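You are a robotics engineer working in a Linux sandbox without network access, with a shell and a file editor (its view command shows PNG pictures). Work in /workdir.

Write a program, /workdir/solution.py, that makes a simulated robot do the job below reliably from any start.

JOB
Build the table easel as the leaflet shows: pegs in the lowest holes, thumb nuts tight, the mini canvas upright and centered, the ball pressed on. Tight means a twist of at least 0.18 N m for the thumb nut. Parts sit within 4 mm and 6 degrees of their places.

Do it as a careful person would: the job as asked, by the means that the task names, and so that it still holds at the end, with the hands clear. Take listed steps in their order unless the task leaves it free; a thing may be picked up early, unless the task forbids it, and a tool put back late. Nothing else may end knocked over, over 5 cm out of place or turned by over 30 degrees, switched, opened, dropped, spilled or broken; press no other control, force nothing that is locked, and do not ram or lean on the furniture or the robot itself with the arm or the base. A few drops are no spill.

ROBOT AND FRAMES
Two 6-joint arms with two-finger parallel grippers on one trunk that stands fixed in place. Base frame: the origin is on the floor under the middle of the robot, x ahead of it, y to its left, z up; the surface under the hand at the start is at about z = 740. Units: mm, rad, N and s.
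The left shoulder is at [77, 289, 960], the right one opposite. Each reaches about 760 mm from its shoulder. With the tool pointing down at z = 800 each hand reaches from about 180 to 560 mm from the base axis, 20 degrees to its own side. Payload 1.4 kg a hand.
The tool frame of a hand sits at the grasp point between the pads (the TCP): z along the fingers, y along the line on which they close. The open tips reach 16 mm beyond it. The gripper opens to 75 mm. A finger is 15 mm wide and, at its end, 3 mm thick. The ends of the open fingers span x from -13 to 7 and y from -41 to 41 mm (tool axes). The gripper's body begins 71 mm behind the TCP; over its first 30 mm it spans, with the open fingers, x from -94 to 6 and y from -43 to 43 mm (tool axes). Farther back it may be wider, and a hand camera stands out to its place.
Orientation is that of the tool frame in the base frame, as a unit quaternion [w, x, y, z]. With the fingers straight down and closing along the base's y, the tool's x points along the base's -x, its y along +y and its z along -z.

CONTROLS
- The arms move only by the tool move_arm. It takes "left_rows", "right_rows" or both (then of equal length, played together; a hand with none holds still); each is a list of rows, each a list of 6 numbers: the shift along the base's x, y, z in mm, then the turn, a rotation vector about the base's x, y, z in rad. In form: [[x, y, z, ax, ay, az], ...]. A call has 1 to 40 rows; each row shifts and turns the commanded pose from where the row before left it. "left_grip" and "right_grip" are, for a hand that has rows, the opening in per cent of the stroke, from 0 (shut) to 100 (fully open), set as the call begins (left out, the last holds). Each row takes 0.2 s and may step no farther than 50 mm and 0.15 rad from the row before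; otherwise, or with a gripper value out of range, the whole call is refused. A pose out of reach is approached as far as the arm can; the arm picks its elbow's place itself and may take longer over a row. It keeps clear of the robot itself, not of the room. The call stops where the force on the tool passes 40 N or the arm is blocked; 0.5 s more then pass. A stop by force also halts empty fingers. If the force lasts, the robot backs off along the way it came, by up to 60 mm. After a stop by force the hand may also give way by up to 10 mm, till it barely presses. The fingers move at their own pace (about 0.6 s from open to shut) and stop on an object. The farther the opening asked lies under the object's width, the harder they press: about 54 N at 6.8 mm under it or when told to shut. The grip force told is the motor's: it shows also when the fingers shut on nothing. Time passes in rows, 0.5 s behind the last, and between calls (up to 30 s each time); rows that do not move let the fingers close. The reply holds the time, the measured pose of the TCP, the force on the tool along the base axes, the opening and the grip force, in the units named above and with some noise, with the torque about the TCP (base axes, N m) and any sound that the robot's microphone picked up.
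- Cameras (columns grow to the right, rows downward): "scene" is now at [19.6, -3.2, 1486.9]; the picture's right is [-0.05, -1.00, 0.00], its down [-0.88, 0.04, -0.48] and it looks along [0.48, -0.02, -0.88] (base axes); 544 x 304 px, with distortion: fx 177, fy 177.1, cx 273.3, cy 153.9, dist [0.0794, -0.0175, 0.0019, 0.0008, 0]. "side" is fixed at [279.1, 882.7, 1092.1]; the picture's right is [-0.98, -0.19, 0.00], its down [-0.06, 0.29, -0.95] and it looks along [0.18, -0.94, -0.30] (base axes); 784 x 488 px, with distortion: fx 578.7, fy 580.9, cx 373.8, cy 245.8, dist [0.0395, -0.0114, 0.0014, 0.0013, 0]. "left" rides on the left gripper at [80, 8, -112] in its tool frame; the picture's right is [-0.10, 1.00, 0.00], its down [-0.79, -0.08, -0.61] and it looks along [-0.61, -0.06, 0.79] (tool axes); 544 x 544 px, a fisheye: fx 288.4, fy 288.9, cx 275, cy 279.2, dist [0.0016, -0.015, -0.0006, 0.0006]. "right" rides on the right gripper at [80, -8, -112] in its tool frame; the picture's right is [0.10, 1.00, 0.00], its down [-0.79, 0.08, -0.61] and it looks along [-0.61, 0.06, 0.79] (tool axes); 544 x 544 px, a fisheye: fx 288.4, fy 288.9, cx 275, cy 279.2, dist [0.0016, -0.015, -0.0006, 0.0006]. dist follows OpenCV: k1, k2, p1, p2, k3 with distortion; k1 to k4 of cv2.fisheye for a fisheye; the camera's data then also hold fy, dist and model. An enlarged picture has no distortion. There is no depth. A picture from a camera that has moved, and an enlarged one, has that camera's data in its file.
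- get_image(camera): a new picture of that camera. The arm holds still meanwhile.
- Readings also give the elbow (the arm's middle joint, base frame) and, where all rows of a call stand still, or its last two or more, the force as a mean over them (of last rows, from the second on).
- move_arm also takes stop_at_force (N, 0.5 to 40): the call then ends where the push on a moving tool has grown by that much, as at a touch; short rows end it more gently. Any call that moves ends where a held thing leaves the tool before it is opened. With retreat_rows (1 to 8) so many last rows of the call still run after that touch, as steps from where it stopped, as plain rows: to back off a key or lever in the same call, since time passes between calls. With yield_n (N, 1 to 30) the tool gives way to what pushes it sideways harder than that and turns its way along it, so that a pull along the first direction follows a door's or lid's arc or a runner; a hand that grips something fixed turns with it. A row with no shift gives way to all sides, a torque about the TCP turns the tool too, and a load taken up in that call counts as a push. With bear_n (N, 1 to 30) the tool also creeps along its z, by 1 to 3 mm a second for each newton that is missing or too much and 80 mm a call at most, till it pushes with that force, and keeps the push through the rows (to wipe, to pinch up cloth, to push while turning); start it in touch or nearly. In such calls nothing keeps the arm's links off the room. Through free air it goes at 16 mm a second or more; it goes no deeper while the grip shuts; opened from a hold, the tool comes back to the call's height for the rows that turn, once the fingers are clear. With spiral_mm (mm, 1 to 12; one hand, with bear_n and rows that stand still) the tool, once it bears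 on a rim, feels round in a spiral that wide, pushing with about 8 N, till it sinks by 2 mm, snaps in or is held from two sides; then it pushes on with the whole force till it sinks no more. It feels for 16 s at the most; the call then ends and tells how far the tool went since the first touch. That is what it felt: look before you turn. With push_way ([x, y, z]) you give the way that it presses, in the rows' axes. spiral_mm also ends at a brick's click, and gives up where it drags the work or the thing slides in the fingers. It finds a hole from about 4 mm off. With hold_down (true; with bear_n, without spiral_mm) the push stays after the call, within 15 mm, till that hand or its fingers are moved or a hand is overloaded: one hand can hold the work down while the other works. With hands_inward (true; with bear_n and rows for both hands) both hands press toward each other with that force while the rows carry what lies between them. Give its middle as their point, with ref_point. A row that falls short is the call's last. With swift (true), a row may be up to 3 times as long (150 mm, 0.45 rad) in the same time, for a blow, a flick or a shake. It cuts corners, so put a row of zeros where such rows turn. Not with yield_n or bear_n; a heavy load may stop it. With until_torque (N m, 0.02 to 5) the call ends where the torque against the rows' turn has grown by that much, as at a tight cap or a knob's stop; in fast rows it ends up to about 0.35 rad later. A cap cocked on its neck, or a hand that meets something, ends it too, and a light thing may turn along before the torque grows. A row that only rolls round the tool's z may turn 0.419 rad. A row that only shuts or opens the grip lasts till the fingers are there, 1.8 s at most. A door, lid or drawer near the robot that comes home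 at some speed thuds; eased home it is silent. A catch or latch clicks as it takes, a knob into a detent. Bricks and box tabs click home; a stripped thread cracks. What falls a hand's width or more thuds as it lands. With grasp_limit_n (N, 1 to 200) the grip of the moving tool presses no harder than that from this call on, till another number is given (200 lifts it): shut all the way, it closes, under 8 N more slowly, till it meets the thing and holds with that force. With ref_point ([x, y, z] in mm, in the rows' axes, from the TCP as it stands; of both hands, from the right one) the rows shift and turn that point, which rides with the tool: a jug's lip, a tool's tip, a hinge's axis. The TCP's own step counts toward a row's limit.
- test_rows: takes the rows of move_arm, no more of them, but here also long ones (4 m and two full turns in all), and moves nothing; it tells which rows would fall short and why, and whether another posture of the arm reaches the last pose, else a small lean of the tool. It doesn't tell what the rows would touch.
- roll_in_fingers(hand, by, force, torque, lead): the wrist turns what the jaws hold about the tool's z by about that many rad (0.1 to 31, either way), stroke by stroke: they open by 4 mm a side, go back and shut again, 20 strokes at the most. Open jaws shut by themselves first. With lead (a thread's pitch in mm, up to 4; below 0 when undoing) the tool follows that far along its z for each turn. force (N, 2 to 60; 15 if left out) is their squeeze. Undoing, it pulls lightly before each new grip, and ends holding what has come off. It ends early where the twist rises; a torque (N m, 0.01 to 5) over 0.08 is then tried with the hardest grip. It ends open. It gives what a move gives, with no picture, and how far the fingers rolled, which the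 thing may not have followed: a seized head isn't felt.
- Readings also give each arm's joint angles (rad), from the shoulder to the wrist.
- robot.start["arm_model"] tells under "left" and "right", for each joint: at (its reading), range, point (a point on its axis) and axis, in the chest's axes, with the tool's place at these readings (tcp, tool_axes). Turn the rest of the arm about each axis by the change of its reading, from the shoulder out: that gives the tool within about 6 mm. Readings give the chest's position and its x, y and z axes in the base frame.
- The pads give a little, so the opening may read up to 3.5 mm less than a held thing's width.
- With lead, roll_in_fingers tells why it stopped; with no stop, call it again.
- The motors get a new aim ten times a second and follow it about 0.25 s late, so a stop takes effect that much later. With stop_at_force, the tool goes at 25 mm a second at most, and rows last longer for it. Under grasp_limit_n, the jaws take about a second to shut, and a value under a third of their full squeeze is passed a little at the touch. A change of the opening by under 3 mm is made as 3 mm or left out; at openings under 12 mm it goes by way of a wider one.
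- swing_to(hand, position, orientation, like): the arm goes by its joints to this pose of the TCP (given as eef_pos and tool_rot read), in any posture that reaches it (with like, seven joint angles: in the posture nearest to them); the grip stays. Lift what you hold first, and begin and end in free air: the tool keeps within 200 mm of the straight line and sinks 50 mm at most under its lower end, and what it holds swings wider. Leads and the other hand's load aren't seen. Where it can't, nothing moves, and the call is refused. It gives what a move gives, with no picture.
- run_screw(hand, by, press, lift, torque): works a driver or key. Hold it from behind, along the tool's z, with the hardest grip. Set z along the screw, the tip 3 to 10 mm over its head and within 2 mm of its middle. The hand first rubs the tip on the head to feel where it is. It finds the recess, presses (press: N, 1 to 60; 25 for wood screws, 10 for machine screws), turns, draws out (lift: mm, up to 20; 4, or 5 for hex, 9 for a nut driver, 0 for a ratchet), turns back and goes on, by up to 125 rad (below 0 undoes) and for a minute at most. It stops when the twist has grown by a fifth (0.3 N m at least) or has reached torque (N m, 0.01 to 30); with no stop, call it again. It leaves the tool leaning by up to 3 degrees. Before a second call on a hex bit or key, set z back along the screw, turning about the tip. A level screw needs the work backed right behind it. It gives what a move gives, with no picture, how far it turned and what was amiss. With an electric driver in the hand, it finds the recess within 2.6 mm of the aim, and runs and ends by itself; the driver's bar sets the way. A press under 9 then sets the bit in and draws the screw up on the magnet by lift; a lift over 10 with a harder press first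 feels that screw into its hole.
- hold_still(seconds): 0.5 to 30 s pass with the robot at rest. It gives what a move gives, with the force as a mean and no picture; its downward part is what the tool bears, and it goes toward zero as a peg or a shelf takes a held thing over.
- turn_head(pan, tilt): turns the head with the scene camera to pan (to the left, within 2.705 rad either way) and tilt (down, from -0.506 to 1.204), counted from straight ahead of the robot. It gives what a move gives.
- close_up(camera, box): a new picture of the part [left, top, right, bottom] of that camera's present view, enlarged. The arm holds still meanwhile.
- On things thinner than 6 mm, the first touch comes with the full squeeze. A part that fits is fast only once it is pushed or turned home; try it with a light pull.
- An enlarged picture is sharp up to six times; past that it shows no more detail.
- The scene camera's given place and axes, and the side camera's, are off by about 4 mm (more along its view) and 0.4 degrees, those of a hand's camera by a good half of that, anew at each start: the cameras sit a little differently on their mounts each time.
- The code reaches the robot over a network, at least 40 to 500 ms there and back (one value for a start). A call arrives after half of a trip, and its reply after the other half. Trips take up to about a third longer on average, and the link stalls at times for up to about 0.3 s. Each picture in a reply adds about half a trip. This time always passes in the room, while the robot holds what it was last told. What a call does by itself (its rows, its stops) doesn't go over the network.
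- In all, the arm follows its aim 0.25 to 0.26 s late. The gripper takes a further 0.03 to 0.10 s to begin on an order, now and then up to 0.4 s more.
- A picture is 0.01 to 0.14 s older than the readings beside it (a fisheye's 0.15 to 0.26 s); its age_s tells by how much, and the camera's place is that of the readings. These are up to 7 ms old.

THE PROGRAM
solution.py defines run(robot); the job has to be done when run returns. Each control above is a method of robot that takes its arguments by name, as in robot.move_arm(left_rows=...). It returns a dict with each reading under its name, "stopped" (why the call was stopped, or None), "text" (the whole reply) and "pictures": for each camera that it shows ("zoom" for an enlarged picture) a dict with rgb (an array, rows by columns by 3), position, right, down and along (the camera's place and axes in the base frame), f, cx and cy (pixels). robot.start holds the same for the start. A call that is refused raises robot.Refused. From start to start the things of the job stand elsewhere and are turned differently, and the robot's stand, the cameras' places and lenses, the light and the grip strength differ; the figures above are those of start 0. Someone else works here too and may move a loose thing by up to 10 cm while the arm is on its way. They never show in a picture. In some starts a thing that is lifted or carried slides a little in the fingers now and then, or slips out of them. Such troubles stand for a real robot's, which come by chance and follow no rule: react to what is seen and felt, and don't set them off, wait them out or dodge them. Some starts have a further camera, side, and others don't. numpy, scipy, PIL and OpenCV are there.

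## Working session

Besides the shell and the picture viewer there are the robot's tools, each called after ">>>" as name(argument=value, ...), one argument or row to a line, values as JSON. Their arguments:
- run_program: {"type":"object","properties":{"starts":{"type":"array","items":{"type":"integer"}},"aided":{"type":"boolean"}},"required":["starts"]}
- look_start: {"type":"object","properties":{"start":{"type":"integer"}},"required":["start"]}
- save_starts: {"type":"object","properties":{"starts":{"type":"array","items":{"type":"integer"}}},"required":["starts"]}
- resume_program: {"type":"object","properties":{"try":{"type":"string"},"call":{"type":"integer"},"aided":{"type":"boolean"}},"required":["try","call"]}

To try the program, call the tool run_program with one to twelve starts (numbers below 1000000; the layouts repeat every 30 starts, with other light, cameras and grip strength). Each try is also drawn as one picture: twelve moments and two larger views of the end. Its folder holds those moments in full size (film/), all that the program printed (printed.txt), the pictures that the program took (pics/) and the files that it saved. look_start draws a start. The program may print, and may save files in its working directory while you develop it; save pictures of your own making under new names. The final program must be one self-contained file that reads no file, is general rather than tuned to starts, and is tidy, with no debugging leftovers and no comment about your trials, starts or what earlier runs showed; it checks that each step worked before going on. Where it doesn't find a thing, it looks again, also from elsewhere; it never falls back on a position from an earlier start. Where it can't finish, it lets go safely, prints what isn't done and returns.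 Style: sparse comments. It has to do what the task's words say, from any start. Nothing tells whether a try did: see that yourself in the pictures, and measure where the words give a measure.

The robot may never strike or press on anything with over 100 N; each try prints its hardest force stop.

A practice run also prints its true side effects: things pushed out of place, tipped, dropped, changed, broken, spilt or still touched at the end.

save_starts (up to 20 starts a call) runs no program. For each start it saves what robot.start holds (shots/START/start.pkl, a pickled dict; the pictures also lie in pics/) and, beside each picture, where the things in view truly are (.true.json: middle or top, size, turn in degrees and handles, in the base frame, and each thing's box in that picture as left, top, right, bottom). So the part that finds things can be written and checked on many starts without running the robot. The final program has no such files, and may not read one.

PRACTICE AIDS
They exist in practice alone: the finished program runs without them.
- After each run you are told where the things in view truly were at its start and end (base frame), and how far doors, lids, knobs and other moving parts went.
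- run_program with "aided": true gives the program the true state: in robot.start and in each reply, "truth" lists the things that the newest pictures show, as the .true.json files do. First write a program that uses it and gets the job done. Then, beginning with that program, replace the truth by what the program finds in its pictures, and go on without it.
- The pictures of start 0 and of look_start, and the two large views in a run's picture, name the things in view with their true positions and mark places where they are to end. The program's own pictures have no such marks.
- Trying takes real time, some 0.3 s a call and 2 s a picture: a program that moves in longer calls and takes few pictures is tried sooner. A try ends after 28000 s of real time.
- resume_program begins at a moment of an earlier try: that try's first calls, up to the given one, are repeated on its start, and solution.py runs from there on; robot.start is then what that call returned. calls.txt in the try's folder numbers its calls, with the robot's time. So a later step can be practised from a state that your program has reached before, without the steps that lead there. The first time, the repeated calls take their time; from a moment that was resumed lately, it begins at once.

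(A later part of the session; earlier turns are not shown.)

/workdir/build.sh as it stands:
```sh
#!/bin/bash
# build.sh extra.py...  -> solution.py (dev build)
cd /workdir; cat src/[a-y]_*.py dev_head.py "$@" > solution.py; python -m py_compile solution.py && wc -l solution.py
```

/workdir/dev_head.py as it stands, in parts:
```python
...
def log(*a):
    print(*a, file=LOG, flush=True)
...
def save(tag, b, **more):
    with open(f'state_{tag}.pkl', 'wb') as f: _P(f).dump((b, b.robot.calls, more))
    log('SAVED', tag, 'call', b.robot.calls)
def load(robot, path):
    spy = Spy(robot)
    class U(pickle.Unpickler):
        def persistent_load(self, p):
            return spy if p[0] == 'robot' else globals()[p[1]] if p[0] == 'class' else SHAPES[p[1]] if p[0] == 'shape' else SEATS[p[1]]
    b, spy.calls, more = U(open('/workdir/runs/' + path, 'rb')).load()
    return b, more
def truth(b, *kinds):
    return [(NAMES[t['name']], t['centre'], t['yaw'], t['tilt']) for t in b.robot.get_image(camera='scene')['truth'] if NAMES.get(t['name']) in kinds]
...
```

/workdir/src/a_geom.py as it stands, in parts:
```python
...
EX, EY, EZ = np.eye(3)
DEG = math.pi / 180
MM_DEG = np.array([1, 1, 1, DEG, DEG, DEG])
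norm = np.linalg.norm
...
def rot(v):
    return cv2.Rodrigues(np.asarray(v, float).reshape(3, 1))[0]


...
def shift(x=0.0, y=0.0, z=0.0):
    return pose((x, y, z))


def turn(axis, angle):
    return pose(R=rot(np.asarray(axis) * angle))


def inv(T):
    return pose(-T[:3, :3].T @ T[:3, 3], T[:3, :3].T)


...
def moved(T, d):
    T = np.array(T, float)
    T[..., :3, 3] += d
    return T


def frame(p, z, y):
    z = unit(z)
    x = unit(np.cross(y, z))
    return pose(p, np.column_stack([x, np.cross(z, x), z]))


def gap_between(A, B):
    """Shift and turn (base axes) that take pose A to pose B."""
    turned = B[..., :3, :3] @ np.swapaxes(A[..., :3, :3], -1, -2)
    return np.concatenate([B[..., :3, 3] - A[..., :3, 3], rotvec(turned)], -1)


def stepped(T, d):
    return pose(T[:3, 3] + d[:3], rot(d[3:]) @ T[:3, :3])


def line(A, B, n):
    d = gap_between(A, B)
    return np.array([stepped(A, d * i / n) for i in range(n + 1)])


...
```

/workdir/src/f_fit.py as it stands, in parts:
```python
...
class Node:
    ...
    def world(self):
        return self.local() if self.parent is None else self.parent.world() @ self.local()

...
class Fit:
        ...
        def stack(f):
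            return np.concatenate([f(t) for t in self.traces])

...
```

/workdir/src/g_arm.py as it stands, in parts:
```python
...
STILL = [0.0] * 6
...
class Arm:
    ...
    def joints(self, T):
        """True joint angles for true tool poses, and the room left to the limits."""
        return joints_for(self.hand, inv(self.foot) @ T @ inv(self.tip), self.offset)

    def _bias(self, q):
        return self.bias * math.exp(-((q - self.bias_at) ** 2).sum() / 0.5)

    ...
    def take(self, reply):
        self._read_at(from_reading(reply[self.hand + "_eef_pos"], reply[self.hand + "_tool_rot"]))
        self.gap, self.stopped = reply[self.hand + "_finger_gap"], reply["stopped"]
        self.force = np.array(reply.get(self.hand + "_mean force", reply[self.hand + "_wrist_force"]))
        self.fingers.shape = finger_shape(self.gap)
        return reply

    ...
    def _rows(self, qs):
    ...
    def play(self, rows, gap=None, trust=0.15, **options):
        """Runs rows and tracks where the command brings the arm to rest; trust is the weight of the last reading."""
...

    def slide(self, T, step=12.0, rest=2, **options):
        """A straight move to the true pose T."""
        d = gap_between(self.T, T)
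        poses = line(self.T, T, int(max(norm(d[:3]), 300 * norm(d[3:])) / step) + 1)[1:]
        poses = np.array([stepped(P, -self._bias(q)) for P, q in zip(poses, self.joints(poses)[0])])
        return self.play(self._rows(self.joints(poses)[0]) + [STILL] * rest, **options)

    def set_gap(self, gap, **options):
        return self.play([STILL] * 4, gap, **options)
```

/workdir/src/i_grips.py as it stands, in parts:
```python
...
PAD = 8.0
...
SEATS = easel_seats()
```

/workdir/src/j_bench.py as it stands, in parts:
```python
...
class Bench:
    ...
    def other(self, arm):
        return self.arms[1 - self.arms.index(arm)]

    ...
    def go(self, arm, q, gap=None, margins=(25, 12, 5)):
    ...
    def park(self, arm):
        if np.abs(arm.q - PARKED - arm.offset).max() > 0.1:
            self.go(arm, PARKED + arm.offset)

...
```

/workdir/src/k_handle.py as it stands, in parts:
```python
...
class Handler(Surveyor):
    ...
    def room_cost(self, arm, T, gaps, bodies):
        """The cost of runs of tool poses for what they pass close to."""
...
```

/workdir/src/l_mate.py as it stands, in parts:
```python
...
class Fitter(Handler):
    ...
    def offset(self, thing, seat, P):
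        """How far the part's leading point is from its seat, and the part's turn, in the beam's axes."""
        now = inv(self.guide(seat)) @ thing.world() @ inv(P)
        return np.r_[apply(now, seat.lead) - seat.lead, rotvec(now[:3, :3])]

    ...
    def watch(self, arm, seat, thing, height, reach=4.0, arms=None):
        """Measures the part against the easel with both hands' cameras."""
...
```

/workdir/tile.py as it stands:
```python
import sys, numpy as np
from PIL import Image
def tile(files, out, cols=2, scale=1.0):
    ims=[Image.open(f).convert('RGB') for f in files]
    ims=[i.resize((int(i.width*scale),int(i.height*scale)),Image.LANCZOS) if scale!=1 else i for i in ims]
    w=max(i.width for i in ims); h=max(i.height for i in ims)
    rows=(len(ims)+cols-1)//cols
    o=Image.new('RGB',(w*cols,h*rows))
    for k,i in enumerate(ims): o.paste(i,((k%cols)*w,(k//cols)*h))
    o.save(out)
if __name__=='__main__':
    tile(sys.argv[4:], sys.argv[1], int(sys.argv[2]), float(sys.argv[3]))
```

>>> resume_program(
  try="019_start3",
  call=486,
  aided=true,
)

```text
start 3: the program ran to its end; ended at 782 s after 19 calls; force stops 0; side effects: none; picture: runs/020_start3/film.png
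truly, at the start (base frame, mm): easel base middle [486.0, 133.0, 764.0], turned -156.0 degrees; easel upright middle [363.0, 415.0, 748.0], turned 0.0 degrees; ledge peg middle [492.0, -24.0, 747.0], turned -146.0 degrees; easel upright middle [436.0, 426.0, 748.0], turned 24.0 degrees; ledge peg middle [395.0, -169.0, 747.0], turned 33.0 degrees; canvas ledge middle [410.0, -91.0, 750.0], turned 179.0 degrees; cross rail middle [527.0, -323.0, 748.0], turned 169.0 degrees; easel mast middle [302.0, 467.0, 746.0], turned 3.0 degrees; mini canvas middle [600.0, 466.0, 821.0], turned -121.0 degrees; canvas clamp middle [589.0, -83.0, 753.0], turned 146.0 degrees; thumb nut middle [445.0, -241.0, 747.0], turned -155.0 degrees; thumb nut middle [311.0, -10.0, 747.0], turned 108.0 degrees; mast ball middle [389.0, -232.0, 751.0], turned 161.0 degrees; peg holder middle [310.0, -200.0, 755.0], turned -90.0 degrees
truly, at the end (base frame, mm): easel base middle [339.0, 48.0, 764.0], turned -180.0 degrees; easel upright middle [274.0, 58.0, 848.0], turned 0.0 degrees; ledge peg middle [274.0, 70.0, 803.0], turned 176.0 degrees; easel upright middle [404.0, 58.0, 848.0], turned 0.0 degrees; ledge peg middle [404.0, 70.0, 803.0], turned 171.0 degrees; canvas ledge middle [339.0, 77.0, 821.0], turned -180.0 degrees; cross rail middle [339.0, 45.0, 916.0], turned 180.0 degrees; easel mast middle [302.0, 467.0, 746.0], turned 3.0 degrees; mini canvas middle [600.0, 466.0, 821.0], turned -121.0 degrees; canvas clamp middle [589.0, -83.0, 753.0], turned 146.0 degrees; thumb nut middle [445.0, -241.0, 747.0], turned -155.0 degrees; thumb nut middle [404.0, 42.0, 936.0], turned 113.0 degrees; mast ball middle [389.0, -232.0, 751.0], turned 161.0 degrees; peg holder middle [310.0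, -200.0, 755.0], turned -90.0 degrees; canvas holder middle [601.0, 466.0, 755.0], turned -121.0 degrees; leaflet middle [780.0, 49.0, 873.0], turned -91.0 degrees
```

```bash
cd /workdir && d=$(ls -d runs/* | tail -1); grep -v watch $d/log.txt | cut -c1-330; cat $d/printed.txt
```

```text
     shown 1
 sight [-0.26  2.83  5.73 -0.89 -0.38  0.68] at 8 [-1.  -3.3  0.2]
[('nut', [445.0, -241.0, 747.0], -155.0, 0), ('nut', [402.0, 44.0, 937.0], 114.0, 10)]
     shown 2
 sight [-0.3   2.8   5.6  -1.07 -0.41  0.97] at 8 [-2.5 -4.1  4.2]
[('nut', [445.0, -241.0, 747.0], -155.0, 0), ('nut', [401.0, 46.0, 937.0], 114.0, 10)]
     shown 3
 sight [-0.27  2.6   5.58 -0.96 -0.38  0.61] at 8 [ 1.4 -0.9 10.1]
[('nut', [445.0, -241.0, 747.0], -155.0, 0), ('nut', [400.0, 47.0, 937.0], 113.0, 9)]
     shown 4
after [-0.48  2.97  5.78 -1.52 -0.13  0.32]
[('upright', [274.0, 58.0, 848.0], 0.0, 10), ('upright', [404.0, 58.0, 848.0], 0.0, 11), ('rail', [339.0, 45.0, 916.0], 180.0, 10), ('nut', [445.0, -241.0, 747.0], -155.0, 0), ('nut', [404.0, 42.0, 936.0], 113.0, 11)]
SAVED 6r call 505
0 [ 0.82  0.68  1.08  1.29  1.47 -2.32] -0.25993044829151124
30 [ 0.78  0.62  1.19  1.25  1.47 -2.89] -0.8272183263900805
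60 [0.72 0.62 1.19 1.25 1.47 2.82] -0.7626305681987642
90 [0.68 0.69 1.09 1.29 1.47 2.26] -0.19688439356206805
120 [0.66 0.8  0.89 1.37 1.46 1.71] 0.16233571515332665
150 [0.67 0.98 0.56 1.52 1.46 1.19] 0.008681367284540473
180 [0.69 1.14 0.24 1.67 1.46 0.7 ] -0.1400744610680518
210 [0.73 1.15 0.24 1.66 1.46 0.21] -0.20968672809702865
240 [ 0.77  1.14  0.24  1.67  1.46 -0.27] -0.2117197548534614
270 [ 0.81  1.13  0.24  1.67  1.47 -0.75] -0.14417794739646042
300 [ 0.84  0.97  0.54  1.54  1.47 -1.25] -0.0075406717573396585
330 [ 0.84  0.79  0.88  1.38  1.47 -1.77] 0.15103529053944806
```

```bash
cd /workdir && cat > x9.py <<'EOF'
def run(robot):
    b, more = load(robot, '020_start3/state_6r.pkl')
    seat = SEATS[6]; thing = b.seated[seat]
    b.park(b.arms[1]); b.eye = None
    best = []
    for arm in b.arms:
        Ts = np.array([thing.world() @ turn(EZ, a * DEG) @ frame((0, 0, 19), -EZ, EY) for a in np.arange(24) * 15])
        q, room = arm.joints(Ts)
        log(arm.hand, room, q[:, 5])
        best.append((room.max(), arm.hand, room.argmax()))
    _, hand, k = max(best)
    arm = next(a for a in b.arms if a.hand == hand)
    G = turn(EZ, k * 15 * DEG) @ frame((0, 0, 19), -EZ, EY)
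    b.park(b.other(arm))
    b.go(arm, arm.joints(thing.world() @ shift(z=40) @ G)[0], 42)
    b.watch(arm, seat, thing, 10, 6)
    for h in (20, 0, 0):
        arm.slide(thing.world() @ shift(z=h) @ G, 6)
        b.watch(arm, seat, thing, 10, 4)
        log('grip off', gap_between(thing.world() @ G, arm.T) / MM_DEG, b.offset(thing, seat, seat.poses[0]) / MM_DEG)
    save('6g', b, G=G, hand=hand)
    log(truth(b, 'nut', 'base'))
    for i in range(3):
        r = arm.take(b.robot.roll_in_fingers(hand=hand, by=6.3, lead=1.0))
        log(r['text'].replace('\n', ' | '))
        log(truth(b, 'nut', 'base'))
        b.watch(arm, seat, thing, 10, 4)
        log('grip off', gap_between(thing.world() @ G, arm.T) / MM_DEG, b.offset(thing, seat, seat.poses[0]) / MM_DEG)
EOF
./build.sh x9.py
```

```text
2199 solution.py
```

>>> resume_program(
  try="020_start3",
  call=505,
  aided=true,
)

```text
start 3: the program ran to its end; ended at 812 s after 20 calls; force stops 0; side effects: kit easel nut1 is still touched; picture: runs/021_start3/film.png
truly, at the start (base frame, mm): easel base middle [486.0, 133.0, 764.0], turned -156.0 degrees; easel upright middle [363.0, 415.0, 748.0], turned 0.0 degrees; ledge peg middle [492.0, -24.0, 747.0], turned -146.0 degrees; easel upright middle [436.0, 426.0, 748.0], turned 24.0 degrees; ledge peg middle [395.0, -169.0, 747.0], turned 33.0 degrees; canvas ledge middle [410.0, -91.0, 750.0], turned 179.0 degrees; cross rail middle [527.0, -323.0, 748.0], turned 169.0 degrees; easel mast middle [302.0, 467.0, 746.0], turned 3.0 degrees; mini canvas middle [600.0, 466.0, 821.0], turned -121.0 degrees; canvas clamp middle [589.0, -83.0, 753.0], turned 146.0 degrees; thumb nut middle [445.0, -241.0, 747.0], turned -155.0 degrees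; thumb nut middle [311.0, -10.0, 747.0], turned 108.0 degrees; mast ball middle [389.0, -232.0, 751.0], turned 161.0 degrees; peg holder middle [310.0, -200.0, 755.0], turned -90.0 degrees
truly, at the end (base frame, mm): easel base middle [339.0, 48.0, 764.0], turned -180.0 degrees; easel upright middle [274.0, 58.0, 848.0], turned 0.0 degrees; ledge peg middle [274.0, 70.0, 803.0], turned 176.0 degrees; easel upright middle [404.0, 59.0, 848.0], turned 0.0 degrees; ledge peg middle [404.0, 71.0, 803.0], turned 171.0 degrees; canvas ledge middle [339.0, 77.0, 821.0], turned -180.0 degrees; cross rail middle [339.0, 45.0, 916.0], turned -180.0 degrees; easel mast middle [302.0, 467.0, 746.0], turned 3.0 degrees; mini canvas middle [600.0, 466.0, 821.0], turned -121.0 degrees; canvas clamp middle [589.0, -83.0, 753.0], turned 146.0 degrees; thumb nut middle [445.0, -241.0, 747.0], turned -155.0 degrees; thumb nut middle [404.0, 42.0, 936.0], turned 113.0 degrees; mast ball middle [389.0, -232.0, 751.0], turned 161.0 degrees; peg holder middle [310.0, -200.0, 755.0], turned -90.0 degrees; leaflet middle [780.0, 49.0, 873.0], turned -91.0 degrees; canvas holder middle [601.0, 466.0, 755.0], turned -121.0 degrees
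```

```bash
cd /workdir && d=$(ls -d runs/* | tail -1); grep -v -e watch -e shown $d/log.txt | cut -c1-700; cat $d/printed.txt
```

```text
left [-0.31 -0.03 -0.04 -0.07 -0.12 -0.19 -0.32 -0.35 -0.35 -0.34 -0.34 -0.35 -0.35 -0.33 -0.19 -0.13 -0.08 -0.04 -0.15 -0.43 -0.71 -1.   -0.88 -0.59] [-2.37 -2.1  -1.83 -1.56 -1.3  -1.05 -0.8  -0.56 -0.32 -0.08  0.16  0.4   0.65  0.89  1.14  1.4   1.66  1.92  2.2   2.48  2.76  3.05 -2.94 -2.66]
right [-0.28 -0.56 -0.85 -1.03 -0.74 -0.46 -0.18  0.1   0.18  0.12  0.04 -0.12 -0.14 -0.14 -0.18 -0.19 -0.17 -0.14 -0.14 -0.11  0.04  0.12  0.18 -0.  ] [-2.34 -2.62 -2.91  3.09  2.8   2.52  2.24  1.96  1.69  1.43  1.18  0.92  0.68  0.44  0.2  -0.04 -0.28 -0.53 -0.77 -1.02 -1.27 -1.53 -1.79 -2.06]
grip off [-0.84 -4.48 19.45 -0.71  0.16 -0.18] [-1.15  2.14  5.19 -0.41 -0.34  0.57]
grip off [ 1.02 -1.72  1.39 -0.41 -0.13 -0.15] [-1.04  2.03  5.15 -0.54 -0.32  0.48]
grip off [ 0.48 -0.73  0.98 -0.29 -0.15 -0.2 ] [-1.07  2.07  5.17 -0.44 -0.38  0.39]
SAVED 6g call 515
[('base', [339.0, 48.0, 764.0], -180.0, 0), ('nut', [445.0, -241.0, 747.0], -155.0, 0), ('nut', [404.0, 42.0, 936.0], 113.0, 11)]
   # 517 roll_in_fingers fingers rolled: 0.0 strokes: 0 stopped: the arm has no room for the strokes
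time: 807.2 | left_eef_pos: [271.1, 476.3, 1057.6] | left_tool_rot: [0.117, -0.339, 0.933, 0.041] | left_wrist_force: [0.1, -0.6, -0.5] | left_mean force: [0.36, 0.16, -0.07] | left_wrist_torque: [0.02, -0.01, 0.02] | left_finger_gap: 68.5 | left_gripper_force: 0.0 | left_joint angles: [-0.698, -0.003, 0.0, 1.503, 1.395, 1.569, 0.002] | left_elbow: [75.0, 311.9, 1223.9] | right_eef_pos: [403.7, 40.5, 949.0] | right_tool_rot: [-0.048, 0.495, 0.864, 0.079] | right_wrist_force: [1.5, 0.3, 0.7] | right_mean force: [0.99, 0.6, 0.33] | right_wrist_torque: [0.01, -0.01, -0.02] | right_finger_gap: 25.1 | right_gripper_force: 15.6 | right_joint angles: [0.641, 0.738, 0.0, 0.977, 1.318, 1.422, 1.688] 
[('base', [339.0, 48.0, 764.0], -180.0, 0), ('nut', [445.0, -241.0, 747.0], -155.0, 0), ('nut', [404.0, 42.0, 936.0], 113.0, 11)]
grip off [-0.38  0.03 -0.43 -0.21 -0.01 -0.14] [-1.1   1.82  5.48 -0.58 -0.3   0.34]
   # 520 roll_in_fingers fingers rolled: 0.0 strokes: 0 stopped: the arm has no room for the strokes
time: 809.6 | left_eef_pos: [271.1, 476.3, 1057.6] | left_tool_rot: [0.117, -0.339, 0.933, 0.041] | left_wrist_force: [0.4, -0.3, -0.3] | left_mean force: [0.52, 0.17, -0.35] | left_wrist_torque: [0.0, -0.01, 0.0] | left_finger_gap: 68.5 | left_gripper_force: 0.0 | left_joint angles: [-0.698, -0.003, 0.0, 1.503, 1.395, 1.569, 0.002] | left_elbow: [75.0, 311.9, 1223.9] | right_eef_pos: [404.0, 40.5, 949.2] | right_tool_rot: [-0.048, 0.495, 0.864, 0.078] | right_wrist_force: [0.0, -0.1, 0.4] | right_mean force: [0.47, 0.45, -0.13] | right_wrist_torque: [0.05, 0.0, 0.01] | right_finger_gap: 24.8 | right_gripper_force: 18.3 | right_joint angles: [0.639, 0.742, 0.0, 0.97, 1.323, 1.422, 1.688] | r
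[('base', [339.0, 48.0, 764.0], -180.0, 0), ('nut', [445.0, -241.0, 747.0], -155.0, 0), ('nut', [404.0, 42.0, 936.0], 113.0, 11)]
grip off [-0.38  0.03 -0.46 -0.25  0.01 -0.17] [-1.2   1.67  5.46 -0.52 -0.39  0.49]
   # 523 roll_in_fingers fingers rolled: 0.0 strokes: 0 stopped: the arm has no room for the strokes
time: 812.0 | left_eef_pos: [271.1, 476.3, 1057.6] | left_tool_rot: [0.117, -0.339, 0.933, 0.041] | left_wrist_force: [-0.1, 0.1, 0.0] | left_mean force: [0.67, 0.2, 0.03] | left_wrist_torque: [0.01, 0.02, -0.02] | left_finger_gap: 68.5 | left_gripper_force: 0.0 | left_joint angles: [-0.698, -0.003, 0.0, 1.503, 1.395, 1.569, 0.002] | left_elbow: [75.0, 311.9, 1223.9] | right_eef_pos: [404.0, 40.7, 949.2] | right_tool_rot: [-0.047, 0.495, 0.864, 0.077] | right_wrist_force: [-0.6, -0.5, -0.1] | right_mean force: [-0.37, -0.2, -0.26] | right_wrist_torque: [0.01, 0.0, 0.01] | right_finger_gap: 24.8 | right_gripper_force: 18.9 | right_joint angles: [0.641, 0.744, 0.0, 0.969, 1.325, 1.422, 1.688] 
[('base', [339.0, 48.0, 764.0], -180.0, 0), ('nut', [445.0, -241.0, 747.0], -155.0, 0), ('nut', [404.0, 42.0, 936.0], 113.0, 11)]
grip off [-0.31 -0.02 -0.61 -0.39 -0.   -0.17] [-1.24  1.6   5.57 -0.7  -0.47  0.38]
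```

```bash
cd /workdir && python - <<'EOF'
import re
p='src/g_arm.py'; s=open(p).read()
old=s[s.index('    def slide(self, T, step=12.0'):s.index('    def set_gap')]
new='''    def trace(self, poses, rest=2, wait=0, **options):
        """Moves through true tool poses, with rows of standing still before and after."""
        poses = np.array([stepped(P, -self._bias(q)) for P, q in zip(poses, self.joints(poses)[0])])
        return self.play([STILL] * wait + self._rows(self.joints(poses)[0]) + [STILL] * rest, **options)

    def slide(self, T, step=12.0, rest=2, **options):
        d = gap_between(self.T, T)
        return self.trace(line(self.T, T, int(max(norm(d[:3]), 300 * norm(d[3:])) / step) + 1)[1:], rest, **options)

'''
s=s.replace(old,new); open(p,'w').write(s)
EOF
cat > x9.py <<'EOF'
NUT_GRIPS = np.array([frame((0, 0, 13), rot(EY * a * DEG) @ -EZ, EY) @ shift(z=-PAD) for a in np.arange(-45, 46, 7.5)])
def screw_plan(self, nut):
    turns = np.array([turn(EZ, -a * 7.5 * DEG) for a in range(48)])
    runs = nut.world() @ turns[None] @ NUT_GRIPS[:, None]
    bodies = [t for t in self.things if t is not nut] + self.fixtures
    best = (0, None, None)
    for arm in self.arms:
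        q, room = arm.joints(runs)
        ok = room > 0.12
        ok[ok] = self.room_cost(arm, runs[ok][:, None], np.full(ok.sum(), 38.0), bodies) < 3
        ok &= np.abs(q - np.roll(q, 1, 1)).max(-1) < 0.35
        length = np.cumprod(np.stack([np.roll(ok, -k, 1) for k in range(20)]), 0).sum(0)
        log(arm.hand, length.max(1))
        merit = length - 0.25 * np.abs(np.arange(len(NUT_GRIPS)) - 6)[:, None]
        g, a = np.unravel_index(merit.argmax(), merit.shape)
        if merit[g, a] > best[0]:
            best = (merit[g, a], arm, inv(nut.world()) @ np.roll(runs[g], -a, 0)[:length[g, a]])
    return best[1:]
def brief(r, hand):
    return r['time'], r['stopped'], r[hand + '_wrist_torque'], r[hand + '_wrist_force'], r[hand + '_finger_gap']
def run(robot):
    b, more = load(robot, '020_start3/state_6r.pkl')
    seat = SEATS[6]; thing = b.seated[seat]
    b.park(b.arms[1]); b.eye = None
    arm, G = screw_plan(b, thing)
    log(arm.hand, len(G), G[0])
    b.park(b.other(arm))
    b.go(arm, arm.joints(thing.world() @ shift(z=40) @ G[0])[0], 40)
    b.watch(arm, seat, thing, 10, 6)
    for h in (15, 0):
        arm.slide(thing.world() @ shift(z=h) @ G[0], 6)
        b.watch(arm, seat, thing, 10, 4)
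    save('6g', b, G=G, hand=arm.hand)
    for i in range(6):
        for k in range(3):
            r = arm.trace(thing.world() @ G[1:], 1, 3, gap=0, trust=0, until_torque=0.25)
            log('turn', *brief(r, arm.hand))
            stop = r['stopped']
            if stop: break
            r = arm.trace(thing.world() @ G[-2::-1], 1, 2, gap=36)
            log('back', *brief(r, arm.hand))
        log(truth(b, 'nut', 'base'))
        b.watch(arm, seat, thing, 10, 4)
        log('grip off', gap_between(thing.world() @ G[0], arm.T) / MM_DEG, b.offset(thing, seat, seat.poses[0]) / MM_DEG)
        save(f'6t{i}', b, G=G, hand=arm.hand)
        if stop: break
EOF
./build.sh x9.py
```

```text
2219 solution.py
```

>>> resume_program(
  try="020_start3",
  call=505,
  aided=true,
)

```text
start 3: the program ran to its end; ended at 998 s after 58 calls; force stops 0; side effects: none; picture: runs/022_start3/film.png
truly, at the start (base frame, mm): easel base middle [486.0, 133.0, 764.0], turned -156.0 degrees; easel upright middle [363.0, 415.0, 748.0], turned 0.0 degrees; ledge peg middle [492.0, -24.0, 747.0], turned -146.0 degrees; easel upright middle [436.0, 426.0, 748.0], turned 24.0 degrees; ledge peg middle [395.0, -169.0, 747.0], turned 33.0 degrees; canvas ledge middle [410.0, -91.0, 750.0], turned 179.0 degrees; cross rail middle [527.0, -323.0, 748.0], turned 169.0 degrees; easel mast middle [302.0, 467.0, 746.0], turned 3.0 degrees; mini canvas middle [600.0, 466.0, 821.0], turned -121.0 degrees; canvas clamp middle [589.0, -83.0, 753.0], turned 146.0 degrees; thumb nut middle [445.0, -241.0, 747.0], turned -155.0 degrees; thumb nut middle [311.0, -10.0, 747.0], turned 108.0 degrees; mast ball middle [389.0, -232.0, 751.0], turned 161.0 degrees; peg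 holder middle [310.0, -200.0, 755.0], turned -90.0 degrees
truly, at the end (base frame, mm): easel base middle [340.0, 49.0, 764.0], turned -179.0 degrees; easel upright middle [275.0, 58.0, 848.0], turned 1.0 degrees; ledge peg middle [274.0, 70.0, 803.0], turned 176.0 degrees; easel upright middle [404.0, 59.0, 848.0], turned 1.0 degrees; ledge peg middle [404.0, 72.0, 803.0], turned 171.0 degrees; canvas ledge middle [339.0, 78.0, 821.0], turned -179.0 degrees; cross rail middle [339.0, 45.0, 916.0], turned 180.0 degrees; easel mast middle [302.0, 467.0, 746.0], turned 3.0 degrees; mini canvas middle [600.0, 466.0, 821.0], turned -121.0 degrees; canvas clamp middle [589.0, -83.0, 753.0], turned 146.0 degrees; thumb nut middle [445.0, -241.0, 747.0], turned -155.0 degrees; thumb nut middle [404.0, 42.0, 936.0], turned 114.0 degrees; mast ball middle [389.0, -232.0, 751.0], turned 161.0 degrees; peg holder middle [310.0, -200.0, 755.0], turned -90.0 degrees; leaflet middle [780.0, 49.0, 873.0], turned -91.0 degrees; canvas holder middle [601.0, 466.0, 755.0], turned -121.0 degrees
```

```bash
cd /workdir && d=$(ls -d runs/* | tail -1); grep -v -e watch -e shown $d/log.txt | cut -c1-250; cat $d/printed.txt
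```

```text
left [20 20 19 17 13  0  0  0  1  2  3  3  3]
right [20 20 20 20 20  8  3  4  4  4  4  3  3]
right 20 [[-0.59  0.79  0.16 -1.26]
 [ 0.77  0.61 -0.21  1.64]
 [-0.26  0.   -0.97 20.73]
 [ 0.    0.    0.    1.  ]]
   # 508 move_arm right hand out of reach, approached as far as the arm can: row 22 (row 22: joint 4 at its end (1 is at the shoulder); short by 9.0 mm and 0.035 rad)
   # 510 move_arm right hand out of reach, approached as far as the arm can: row 1 (row 1: joint 4 at its end (1 is at the shoulder); short by 11.0 mm and 0.052 rad)
   # 513 move_arm right hand out of reach, approached as far as the arm can: row 5 (row 5: joint 4 at its end (1 is at the shoulder); short by 21.0 mm and 0.087 rad)
SAVED 6g call 515
   # 516 move_arm right hand out of reach, approached as far as the arm can: row 14 (row 14: joint 4 at its end (1 is at the shoulder); short by 2.0 mm and 0.07 rad)
turn 810.4 None [0.02, 0.01, 0.04] [1.2, -0.1, -1.4] 0.0
   # 517 move_arm right hand out of reach, approached as far as the arm can: row 20 (row 20: joint 4, 6 at its end (1 is at the shoulder); short by 2.0 mm and 0.087 rad)
back 815.2 None [0.02, -0.03, 0.0] [-2.2, -0.1, -1.9] 36.1
turn 820.6 None [0.0, 0.02, -0.01] [-2.2, -0.6, -0.4] 0.0
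back 825.7 None [-0.03, 0.0, 0.01] [2.5, 0.6, 0.4] 36.1
turn 831.1 None [0.0, -0.04, -0.01] [-3.4, -0.3, -1.2] 0.0
back 836.3 None [0.02, 0.02, -0.04] [-0.3, 0.6, 0.5] 36.1
[('base', [339.0, 48.0, 764.0], -180.0, 0), ('nut', [445.0, -241.0, 747.0], -155.0, 0), ('nut', [404.0, 42.0, 936.0], 113.0, 11)]
grip off [  33.64 -182.5    53.05   -1.2    -5.96   -2.71] [-0.03 -0.07  5.49 -2.86 -0.09 -0.01]
SAVED 6t0 call 523
turn 841.9 None [0.01, -0.01, -0.03] [-0.6, 0.1, 0.6] 0.0
back 847.1 None [-0.03, -0.01, -0.04] [1.3, 0.4, 1.6] 36.1
turn 852.5 None [0.0, 0.07, 0.01] [3.6, 1.2, 1.9] 0.0
back 857.6 None [0.02, -0.01, -0.04] [2.6, 1.1, 2.3] 36.1
turn 863.0 None [0.02, -0.01, 0.02] [0.0, 0.0, 0.7] 0.0
back 868.4 None [-0.03, -0.04, -0.01] [-3.3, -0.8, -2.3] 36.1
[('base', [339.0, 48.0, 764.0], -180.0, 0), ('nut', [445.0, -241.0, 747.0], -155.0, 0), ('nut', [404.0, 42.0, 936.0], 113.0, 11)]
grip off [  20.46 -108.9    34.83   -0.84   -3.23   -1.06] [ 0.8  -0.87  4.94 -2.42  0.24  0.06]
SAVED 6t1 call 531
turn 874.2 None [0.04, -0.04, 0.02] [2.3, 1.0, 1.2] 0.0
back 879.4 None [0.0, -0.02, -0.04] [-2.8, -0.5, -0.5] 36.1
turn 884.8 None [-0.01, 0.08, 0.06] [3.8, 3.6, 1.6] 0.0
back 890.4 None [0.02, 0.01, -0.02] [0.8, 1.8, 0.1] 36.1
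turn 895.8 None [0.04, -0.02, 0.01] [-2.2, -2.6, -1.1] 0.0
back 901.0 None [-0.01, 0.01, 0.03] [-3.1, -0.7, -1.0] 36.1
[('base', [339.0, 48.0, 764.0], -180.0, 0), ('nut', [445.0, -241.0, 747.0], -155.0, 0), ('nut', [404.0, 42.0, 936.0], 113.0, 11)]
grip off [ 13.27 -69.15  21.3   -0.69  -1.74  -1.47] [ 0.36 -0.86  5.12 -2.47  0.08 -0.41]
SAVED 6t2 call 539
turn 906.6 None [-0.03, 0.01, 0.06] [-2.7, -3.6, -1.4] 0.0
back 911.8 None [-0.01, -0.03, -0.02] [-4.0, -1.3, -0.6] 36.1
turn 917.1 None [0.03, 0.0, 0.02] [-1.4, -1.4, -0.3] 0.0
back 922.3 None [-0.02, -0.01, 0.02] [-3.1, -1.0, -0.6] 36.1
turn 927.7 None [0.02, 0.06, 0.04] [4.7, 3.8, 0.5] 0.0
back 933.7 None [-0.05, 0.09, -0.01] [5.0, 4.1, 2.1] 36.1
[('base', [339.0, 48.0, 764.0], -180.0, 0), ('nut', [445.0, -241.0, 747.0], -155.0, 0), ('nut', [404.0, 42.0, 936.0], 113.0, 11)]
grip off [  6.92 -41.95  12.87  -0.28  -1.25  -0.77] [ 0.28 -0.77  4.62 -2.52 -0.3  -0.44]
SAVED 6t3 call 547
turn 939.4 None [0.03, 0.01, 0.0] [-2.4, -1.7, -0.4] 0.0
back 944.6 None [-0.05, 0.0, 0.0] [6.1, 4.0, 1.4] 36.1
turn 949.9 None [0.01, -0.03, 0.02] [-2.9, -1.5, -0.9] 0.0
back 955.1 None [-0.01, -0.03, -0.01] [0.9, -0.3, -0.2] 36.1
turn 960.5 None [0.03, 0.02, 0.05] [-3.2, -1.9, -1.5] 0.0
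back 965.6 None [-0.02, -0.03, -0.01] [-4.1, -1.4, -1.6] 36.1
[('base', [339.0, 48.0, 764.0], -180.0, 0), ('nut', [445.0, -241.0, 747.0], -155.0, 0), ('nut', [404.0, 42.0, 936.0], 113.0, 11)]
grip off [  3.04 -26.89   8.4   -0.05  -1.16  -0.67] [ 0.48 -0.57  4.32 -2.39 -0.93 -0.34]
SAVED 6t4 call 555
turn 971.3 None [0.03, 0.01, 0.02] [-2.8, -2.4, -1.6] 0.0
back 976.5 None [-0.02, -0.02, 0.01] [2.3, 1.5, 0.5] 36.1
turn 981.9 None [-0.01, 0.0, -0.01] [-2.6, -3.0, -1.2] 0.0
back 987.2 None [0.06, -0.01, -0.01] [-3.3, -1.4, -1.0] 36.1
turn 992.6 None [-0.01, -0.01, 0.05] [-2.2, -2.5, -1.5] 0.0
back 997.8 None [0.05, 0.02, 0.05] [-2.8, -1.6, -2.2] 36.1
[('base', [340.0, 49.0, 764.0], -179.0, 0), ('nut', [445.0, -241.0, 747.0], -155.0, 0), ('nut', [404.0, 42.0, 936.0], 114.0, 11)]
grip off [  2.89 -15.84   5.37  -0.12  -0.81  -0.63] [ 0.09  0.64  4.25 -2.62 -1.84 -0.52]
SAVED 6t5 call 563
```

```bash
cd /workdir && d=$(ls -d runs/* | tail -1); grep -e watch $d/log.txt | head -4| cut -c1-300; sed -n '506,518p' $d/calls.txt | cut -c1-200; python tile.py /tmp/t.jpg 4 0.6 $d/w00[1-4].jpg
```

```text
   watch nut [('nut', 0.87), ('base', 0.0), ('upright', 0.81), ('upright', 0.0), ('peg', 0.0), ('peg', 0.0), ('ledge', 0.95), ('rail', 0.97)] [array([-0.16, -0.16, -1.53,  0.03, -0.1 , -0.02])]
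   watch nut [('nut', 0.87), ('base', 0.0), ('upright', 0.58), ('upright', 0.0), ('peg', 0.0), ('peg', 0.0), ('ledge', 0.96), ('rail', 0.92)] [array([ 0.23, -0.3 , -0.82, -0.02, -0.04,  0.02])]
   watch nut [('nut', 0.89), ('base', 0.0), ('upright', 0.93), ('upright', 0.0), ('peg', 0.0), ('peg', 0.0), ('ledge', 0.91), ('rail', 0.93)] [array([-0.02, -0.26, -0.71, -0.09, -0.11,  0.01])]
   watch nut [('nut', 0.39), ('base', 0.0), ('upright', 0.91), ('upright', 0.0), ('peg', 0.0), ('peg', 0.0), ('ledge', 0.89), ('rail', 0.86)] [array([-0.77, -0.27, -0.92, -0.01, -0.3 ,  0.02])]
506 787.4 s move_arm
507 791.7 s move_arm
508 796.6 s move_arm
509 796.7 s close_up
510 797.7 s move_arm
511 803.0 s move_arm
512 803.1 s close_up
513 804.8 s move_arm
514 806.4 s move_arm
515 806.5 s close_up
516 810.4 s move_arm
517 815.2 s move_arm
518 820.6 s move_arm
```

View /tmp/t.jpg

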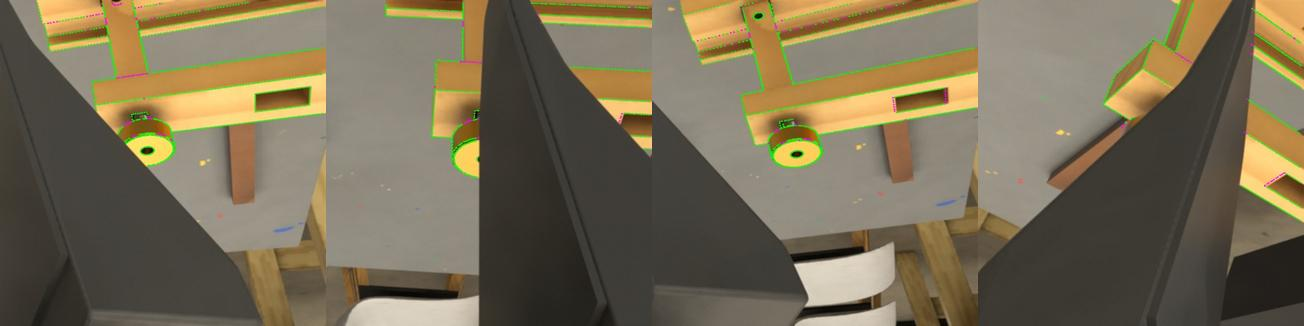

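```bash
cd /workdir && python - <<'EOF'
p='src/g_arm.py'; s=open(p).read()
s=s.replace('''        self.gap, self.stopped = reply[self.hand + "_finger_gap"], reply["stopped"]
''','''        self.gap = reply[self.hand + "_finger_gap"]
        self.stopped = reply["stopped"] or ("out of reach" if "out of reach" in reply["text"] else None)
''')
open(p,'w').write(s)
p='x9.py'; s=open(p).read()
s=s.replace('''        ok = room > 0.12
''','''        ok = np.minimum(room, arm.joints(moved(runs, -30 * runs[..., :3, 2]))[1] + 0.07) > 0.12
''')
s=s.replace("thing.world() @ shift(z=40) @ G[0])[0], 40)","thing.world() @ G[0] @ shift(z=-30))[0], 40)")
s=s.replace("for h in (15, 0):","for h in (12, 0):").replace("thing.world() @ shift(z=h) @ G[0], 6)","thing.world() @ G[0] @ shift(z=-h), 6)")
s=s.replace("            if stop: break\n","            if stop or arm.gap < 20: return\n")
open(p,'w').write(s)
EOF
python -c "
import pickle;d=pickle.load(open('/workdir/shots/3/start.pkl','rb'));print('text' in d, d.get('stopped'))"; ./build.sh x9.py
```

```text
True None
2220 solution.py
```

>>> resume_program(
  try="020_start3",
  call=505,
  aided=true,
)

```text
start 3: the program ran to its end; ended at 971 s after 49 calls; force stops 0; side effects: kit easel nut1 is still touched; picture: runs/023_start3/film.png
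truly, at the start (base frame, mm): easel base middle [486.0, 133.0, 764.0], turned -156.0 degrees; easel upright middle [363.0, 415.0, 748.0], turned 0.0 degrees; ledge peg middle [492.0, -24.0, 747.0], turned -146.0 degrees; easel upright middle [436.0, 426.0, 748.0], turned 24.0 degrees; ledge peg middle [395.0, -169.0, 747.0], turned 33.0 degrees; canvas ledge middle [410.0, -91.0, 750.0], turned 179.0 degrees; cross rail middle [527.0, -323.0, 748.0], turned 169.0 degrees; easel mast middle [302.0, 467.0, 746.0], turned 3.0 degrees; mini canvas middle [600.0, 466.0, 821.0], turned -121.0 degrees; canvas clamp middle [589.0, -83.0, 753.0], turned 146.0 degrees; thumb nut middle [445.0, -241.0, 747.0], turned -155.0 degrees; thumb nut middle [311.0, -10.0, 747.0], turned 108.0 degrees; mast ball middle [389.0, -232.0, 751.0], turned 161.0 degrees; peg holder middle [310.0, -200.0, 755.0], turned -90.0 degrees
truly, at the end (base frame, mm): easel base middle [339.0, 47.0, 764.0], turned -180.0 degrees; easel upright middle [274.0, 58.0, 848.0], turned 0.0 degrees; ledge peg middle [274.0, 69.0, 803.0], turned 176.0 degrees; easel upright middle [404.0, 57.0, 848.0], turned -1.0 degrees; ledge peg middle [404.0, 69.0, 803.0], turned 171.0 degrees; canvas ledge middle [339.0, 76.0, 821.0], turned 180.0 degrees; cross rail middle [340.0, 45.0, 916.0], turned 179.0 degrees; easel mast middle [302.0, 467.0, 746.0], turned 3.0 degrees; mini canvas middle [600.0, 466.0, 821.0], turned -121.0 degrees; canvas clamp middle [589.0, -83.0, 753.0], turned 146.0 degrees; thumb nut middle [445.0, -241.0, 747.0], turned -155.0 degrees; thumb nut middle [404.0, 41.0, 930.0], turned 92.0 degrees; mast ball middle [389.0, -232.0, 751.0], turned 161.0 degrees; peg holder middle [310.0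, -200.0, 755.0], turned -90.0 degrees; leaflet middle [780.0, 49.0, 873.0], turned -91.0 degrees; canvas holder middle [601.0, 466.0, 755.0], turned -121.0 degrees
```

```bash
cd /workdir && d=$(ls -d runs/* | tail -1); grep -v -e watch -e shown $d/log.txt | cut -c1-250; cat $d/printed.txt
```

```text
left [19 19 18 16  9  0  0  0  1  2  2  3  3]
right [20 20 20 20 20  0  1  3  3  4  4  3  3]
right 20 [[-0.37  0.92  0.1  -0.79]
 [ 0.89  0.38 -0.24  1.91]
 [-0.26  0.   -0.97 20.73]
 [ 0.    0.    0.    1.  ]]
SAVED 6g call 513
turn 808.2 None [-0.04, -0.08, 0.04] [-1.0, -1.2, -1.1] 24.6
back 813.3 None [-0.02, 0.03, 0.0] [3.1, 2.9, 1.3] 35.6
turn 818.7 None [-0.05, -0.05, 0.05] [2.1, 1.3, -0.8] 24.4
back 823.9 None [0.02, 0.02, 0.01] [-1.1, -0.6, 0.3] 36.3
turn 829.2 None [-0.03, -0.06, 0.07] [-2.8, -3.0, -3.1] 24.4
back 834.8 None [-0.01, -0.02, -0.03] [-1.2, -1.2, 0.0] 36.3
[('base', [339.0, 47.0, 764.0], -180.0, 0), ('nut', [445.0, -241.0, 747.0], -155.0, 0), ('nut', [403.0, 43.0, 935.0], 50.0, 10)]
grip off [-0.72 -0.47  2.51  0.32 -0.11 -0.34] [ 0.58 -1.16  4.36 -1.41 -0.34  0.23]
SAVED 6t0 call 521
turn 840.6 None [-0.02, -0.09, -0.01] [-1.8, -2.5, -4.2] 24.6
back 846.1 None [0.0, -0.01, -0.02] [-2.0, -2.5, -0.6] 35.6
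turn 851.5 None [0.0, -0.09, 0.03] [-2.4, -2.9, -1.7] 24.6
back 857.1 None [-0.04, 0.04, -0.02] [-3.2, -2.2, -1.5] 35.6
turn 862.5 None [-0.04, -0.12, 0.05] [-6.2, -5.6, -3.2] 24.2
back 868.0 None [0.01, -0.02, -0.01] [-4.2, -2.5, -1.4] 36.1
[('base', [339.0, 47.0, 764.0], -180.0, 0), ('nut', [445.0, -241.0, 747.0], -155.0, 0), ('nut', [404.0, 42.0, 934.0], -12.0, 11)]
grip off [-0.4   1.33  3.01 -0.09 -0.3   0.18] [ 0.36 -0.8   3.63 -1.55 -0.48 -0.03]
SAVED 6t1 call 529
turn 873.8 None [-0.03, -0.05, 0.0] [-3.7, -2.4, -3.4] 24.6
back 879.4 None [-0.02, 0.03, 0.01] [4.9, 3.6, 1.7] 35.6
turn 884.7 None [-0.03, -0.17, -0.01] [-4.3, -4.2, -5.1] 24.6
back 890.3 None [0.01, 0.0, -0.02] [-3.1, -2.2, -1.1] 35.6
turn 895.7 None [-0.03, -0.11, 0.04] [-1.7, -2.1, -3.0] 24.2
back 901.3 None [0.01, -0.04, -0.03] [-3.8, -2.0, -1.9] 36.1
[('base', [339.0, 47.0, 764.0], -180.0, 0), ('nut', [445.0, -241.0, 747.0], -155.0, 0), ('nut', [404.0, 41.0, 933.0], -74.0, 11)]
grip off [-1.19  0.76  2.18  0.04  0.01  0.09] [ 0.2  -0.52  2.65 -1.47 -0.5  -0.13]
SAVED 6t2 call 537
turn 907.0 None [-0.05, -0.05, 0.02] [1.5, 0.8, -1.7] 24.6
back 912.2 None [0.04, 0.0, 0.0] [2.6, 2.9, 0.7] 36.6
turn 917.5 None [-0.02, -0.05, 0.03] [2.6, 2.4, 0.1] 24.6
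back 922.7 None [0.0, 0.04, -0.03] [4.3, 3.2, 1.8] 35.6
turn 928.1 None [-0.02, -0.06, 0.01] [-1.3, -0.6, -2.2] 24.4
back 933.2 None [-0.02, -0.03, -0.03] [-3.3, -2.0, -1.2] 36.3
[('base', [339.0, 47.0, 764.0], -180.0, 0), ('nut', [445.0, -241.0, 747.0], -155.0, 0), ('nut', [404.0, 41.0, 932.0], -139.0, 11)]
grip off [-1.2  -0.32  2.32  0.12  0.14 -0.31] [ 0.03 -0.29  1.1  -1.33 -0.52 -0.04]
SAVED 6t3 call 545
turn 939.0 None [-0.07, -0.02, 0.02] [5.0, 4.6, 2.2] 24.4
back 944.5 None [-0.06, 0.02, -0.01] [5.1, 2.7, 2.0] 36.3
turn 949.9 None [0.0, -0.09, 0.02] [-2.4, -2.0, -3.1] 24.6
back 955.5 None [-0.02, 0.02, -0.03] [-3.3, -2.9, -1.5] 35.6
turn 960.9 None [0.01, -0.06, 0.0] [-2.5, -2.6, -4.2] 24.6
back 966.4 None [0.02, -0.01, -0.03] [-3.4, -2.7, -0.4] 35.4
[('base', [339.0, 47.0, 764.0], -180.0, 0), ('nut', [445.0, -241.0, 747.0], -155.0, 0), ('nut', [404.0, 41.0, 930.0], 158.0, 11)]
grip off [-1.4  -0.17  1.56  0.26  0.07  0.04] [ 0.19 -0.42 -0.29 -1.44 -0.53 -0.  ]
SAVED 6t4 call 553
   # 554 move_arm stopped in row 13 (right hand): the torque grew by the amount asked; the commanded pose is now the measured one
turn 970.8 stopped in row 13 (right hand): the torque grew by the amount asked; the commanded pose is now the measured one [0.02, -0.02, 0.05] [-2.1, -2.1, -0.1] 24.2
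```

```bash
cd /workdir && cat > x9.py <<'EOF'
def run(robot):
    b, more = load(robot, '023_start3/state_6t4.pkl')
    seat = SEATS[6]; thing = b.seated[seat]; G = more['G']
    arm = next(a for a in b.arms if a.hand == more['hand'])
    W = thing.world()
    r = arm.trace(W @ G[1:7], 2, 3, gap=0, trust=0)
    axis = W[:3, 2]
    for i in range(30):
        T = W @ turn(EZ, -(i + 1) * 2.5 * DEG) @ G[6]
        r = arm.trace(T[None], 3, trust=0)
        t = [x for x in truth(b, 'nut', 'base', 'upright') if x[1][2] > 750] if i % 2 else []
        log(i, 'twist', round(np.array(r[arm.hand + '_wrist_torque']) @ axis, 3), 'lag', round(gap_between(arm.T, T)[3:] @ axis / DEG, 1), arm.force, arm.stopped, [(x[0], x[2]) for x in t])
    log(r['text'])
    arm.set_gap(36)
    log(truth(b, 'nut', 'base', 'upright'))
EOF
./build.sh x9.py
```

```text
2189 solution.py
```

>>> resume_program(
  try="023_start3",
  call=553,
  aided=true,
)

```text
start 3: the program ran to its end; ended at 1013 s after 48 calls; force stops 0; side effects: none; picture: runs/024_start3/film.png
truly, at the start (base frame, mm): easel base middle [486.0, 133.0, 764.0], turned -156.0 degrees; easel upright middle [363.0, 415.0, 748.0], turned 0.0 degrees; ledge peg middle [492.0, -24.0, 747.0], turned -146.0 degrees; easel upright middle [436.0, 426.0, 748.0], turned 24.0 degrees; ledge peg middle [395.0, -169.0, 747.0], turned 33.0 degrees; canvas ledge middle [410.0, -91.0, 750.0], turned 179.0 degrees; cross rail middle [527.0, -323.0, 748.0], turned 169.0 degrees; easel mast middle [302.0, 467.0, 746.0], turned 3.0 degrees; mini canvas middle [600.0, 466.0, 821.0], turned -121.0 degrees; canvas clamp middle [589.0, -83.0, 753.0], turned 146.0 degrees; thumb nut middle [445.0, -241.0, 747.0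], turned -155.0 degrees; thumb nut middle [311.0, -10.0, 747.0], turned 108.0 degrees; mast ball middle [389.0, -232.0, 751.0], turned 161.0 degrees; peg holder middle [310.0, -200.0, 755.0], turned -90.0 degrees
truly, at the end (base frame, mm): easel base middle [345.0, 77.0, 764.0], turned 150.0 degrees; easel upright middle [295.0, 119.0, 848.0], turned -30.0 degrees; ledge peg middle [301.0, 129.0, 803.0], turned 145.0 degrees; easel upright middle [407.0, 54.0, 848.0], turned -30.0 degrees; ledge peg middle [413.0, 64.0, 803.0], turned 143.0 degrees; canvas ledge middle [361.0, 102.0, 821.0], turned 150.0 degrees; cross rail middle [345.0, 75.0, 916.0], turned 150.0 degrees; easel mast middle [302.0, 467.0, 746.0], turned 3.0 degrees; mini canvas middle [600.0, 466.0, 821.0], turned -121.0 degrees; canvas clamp middle [589.0, -83.0, 753.0], turned 146.0 degrees; thumb nut middle [445.0, -241.0, 747.0], turned -155.0 degrees; thumb nut middle [400.0, 41.0, 930.0], turned 45.0 degrees; mast ball middle [389.0, -232.0, 751.0], turned 161.0 degrees; peg holder middle [310.0, -200.0, 755.0], turned -90.0 degrees; leaflet middle [780.0, 49.0, 873.0], turned -91.0 degrees; canvas holder middle [601.0, 466.0, 755.0], turned -121.0 degrees
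```

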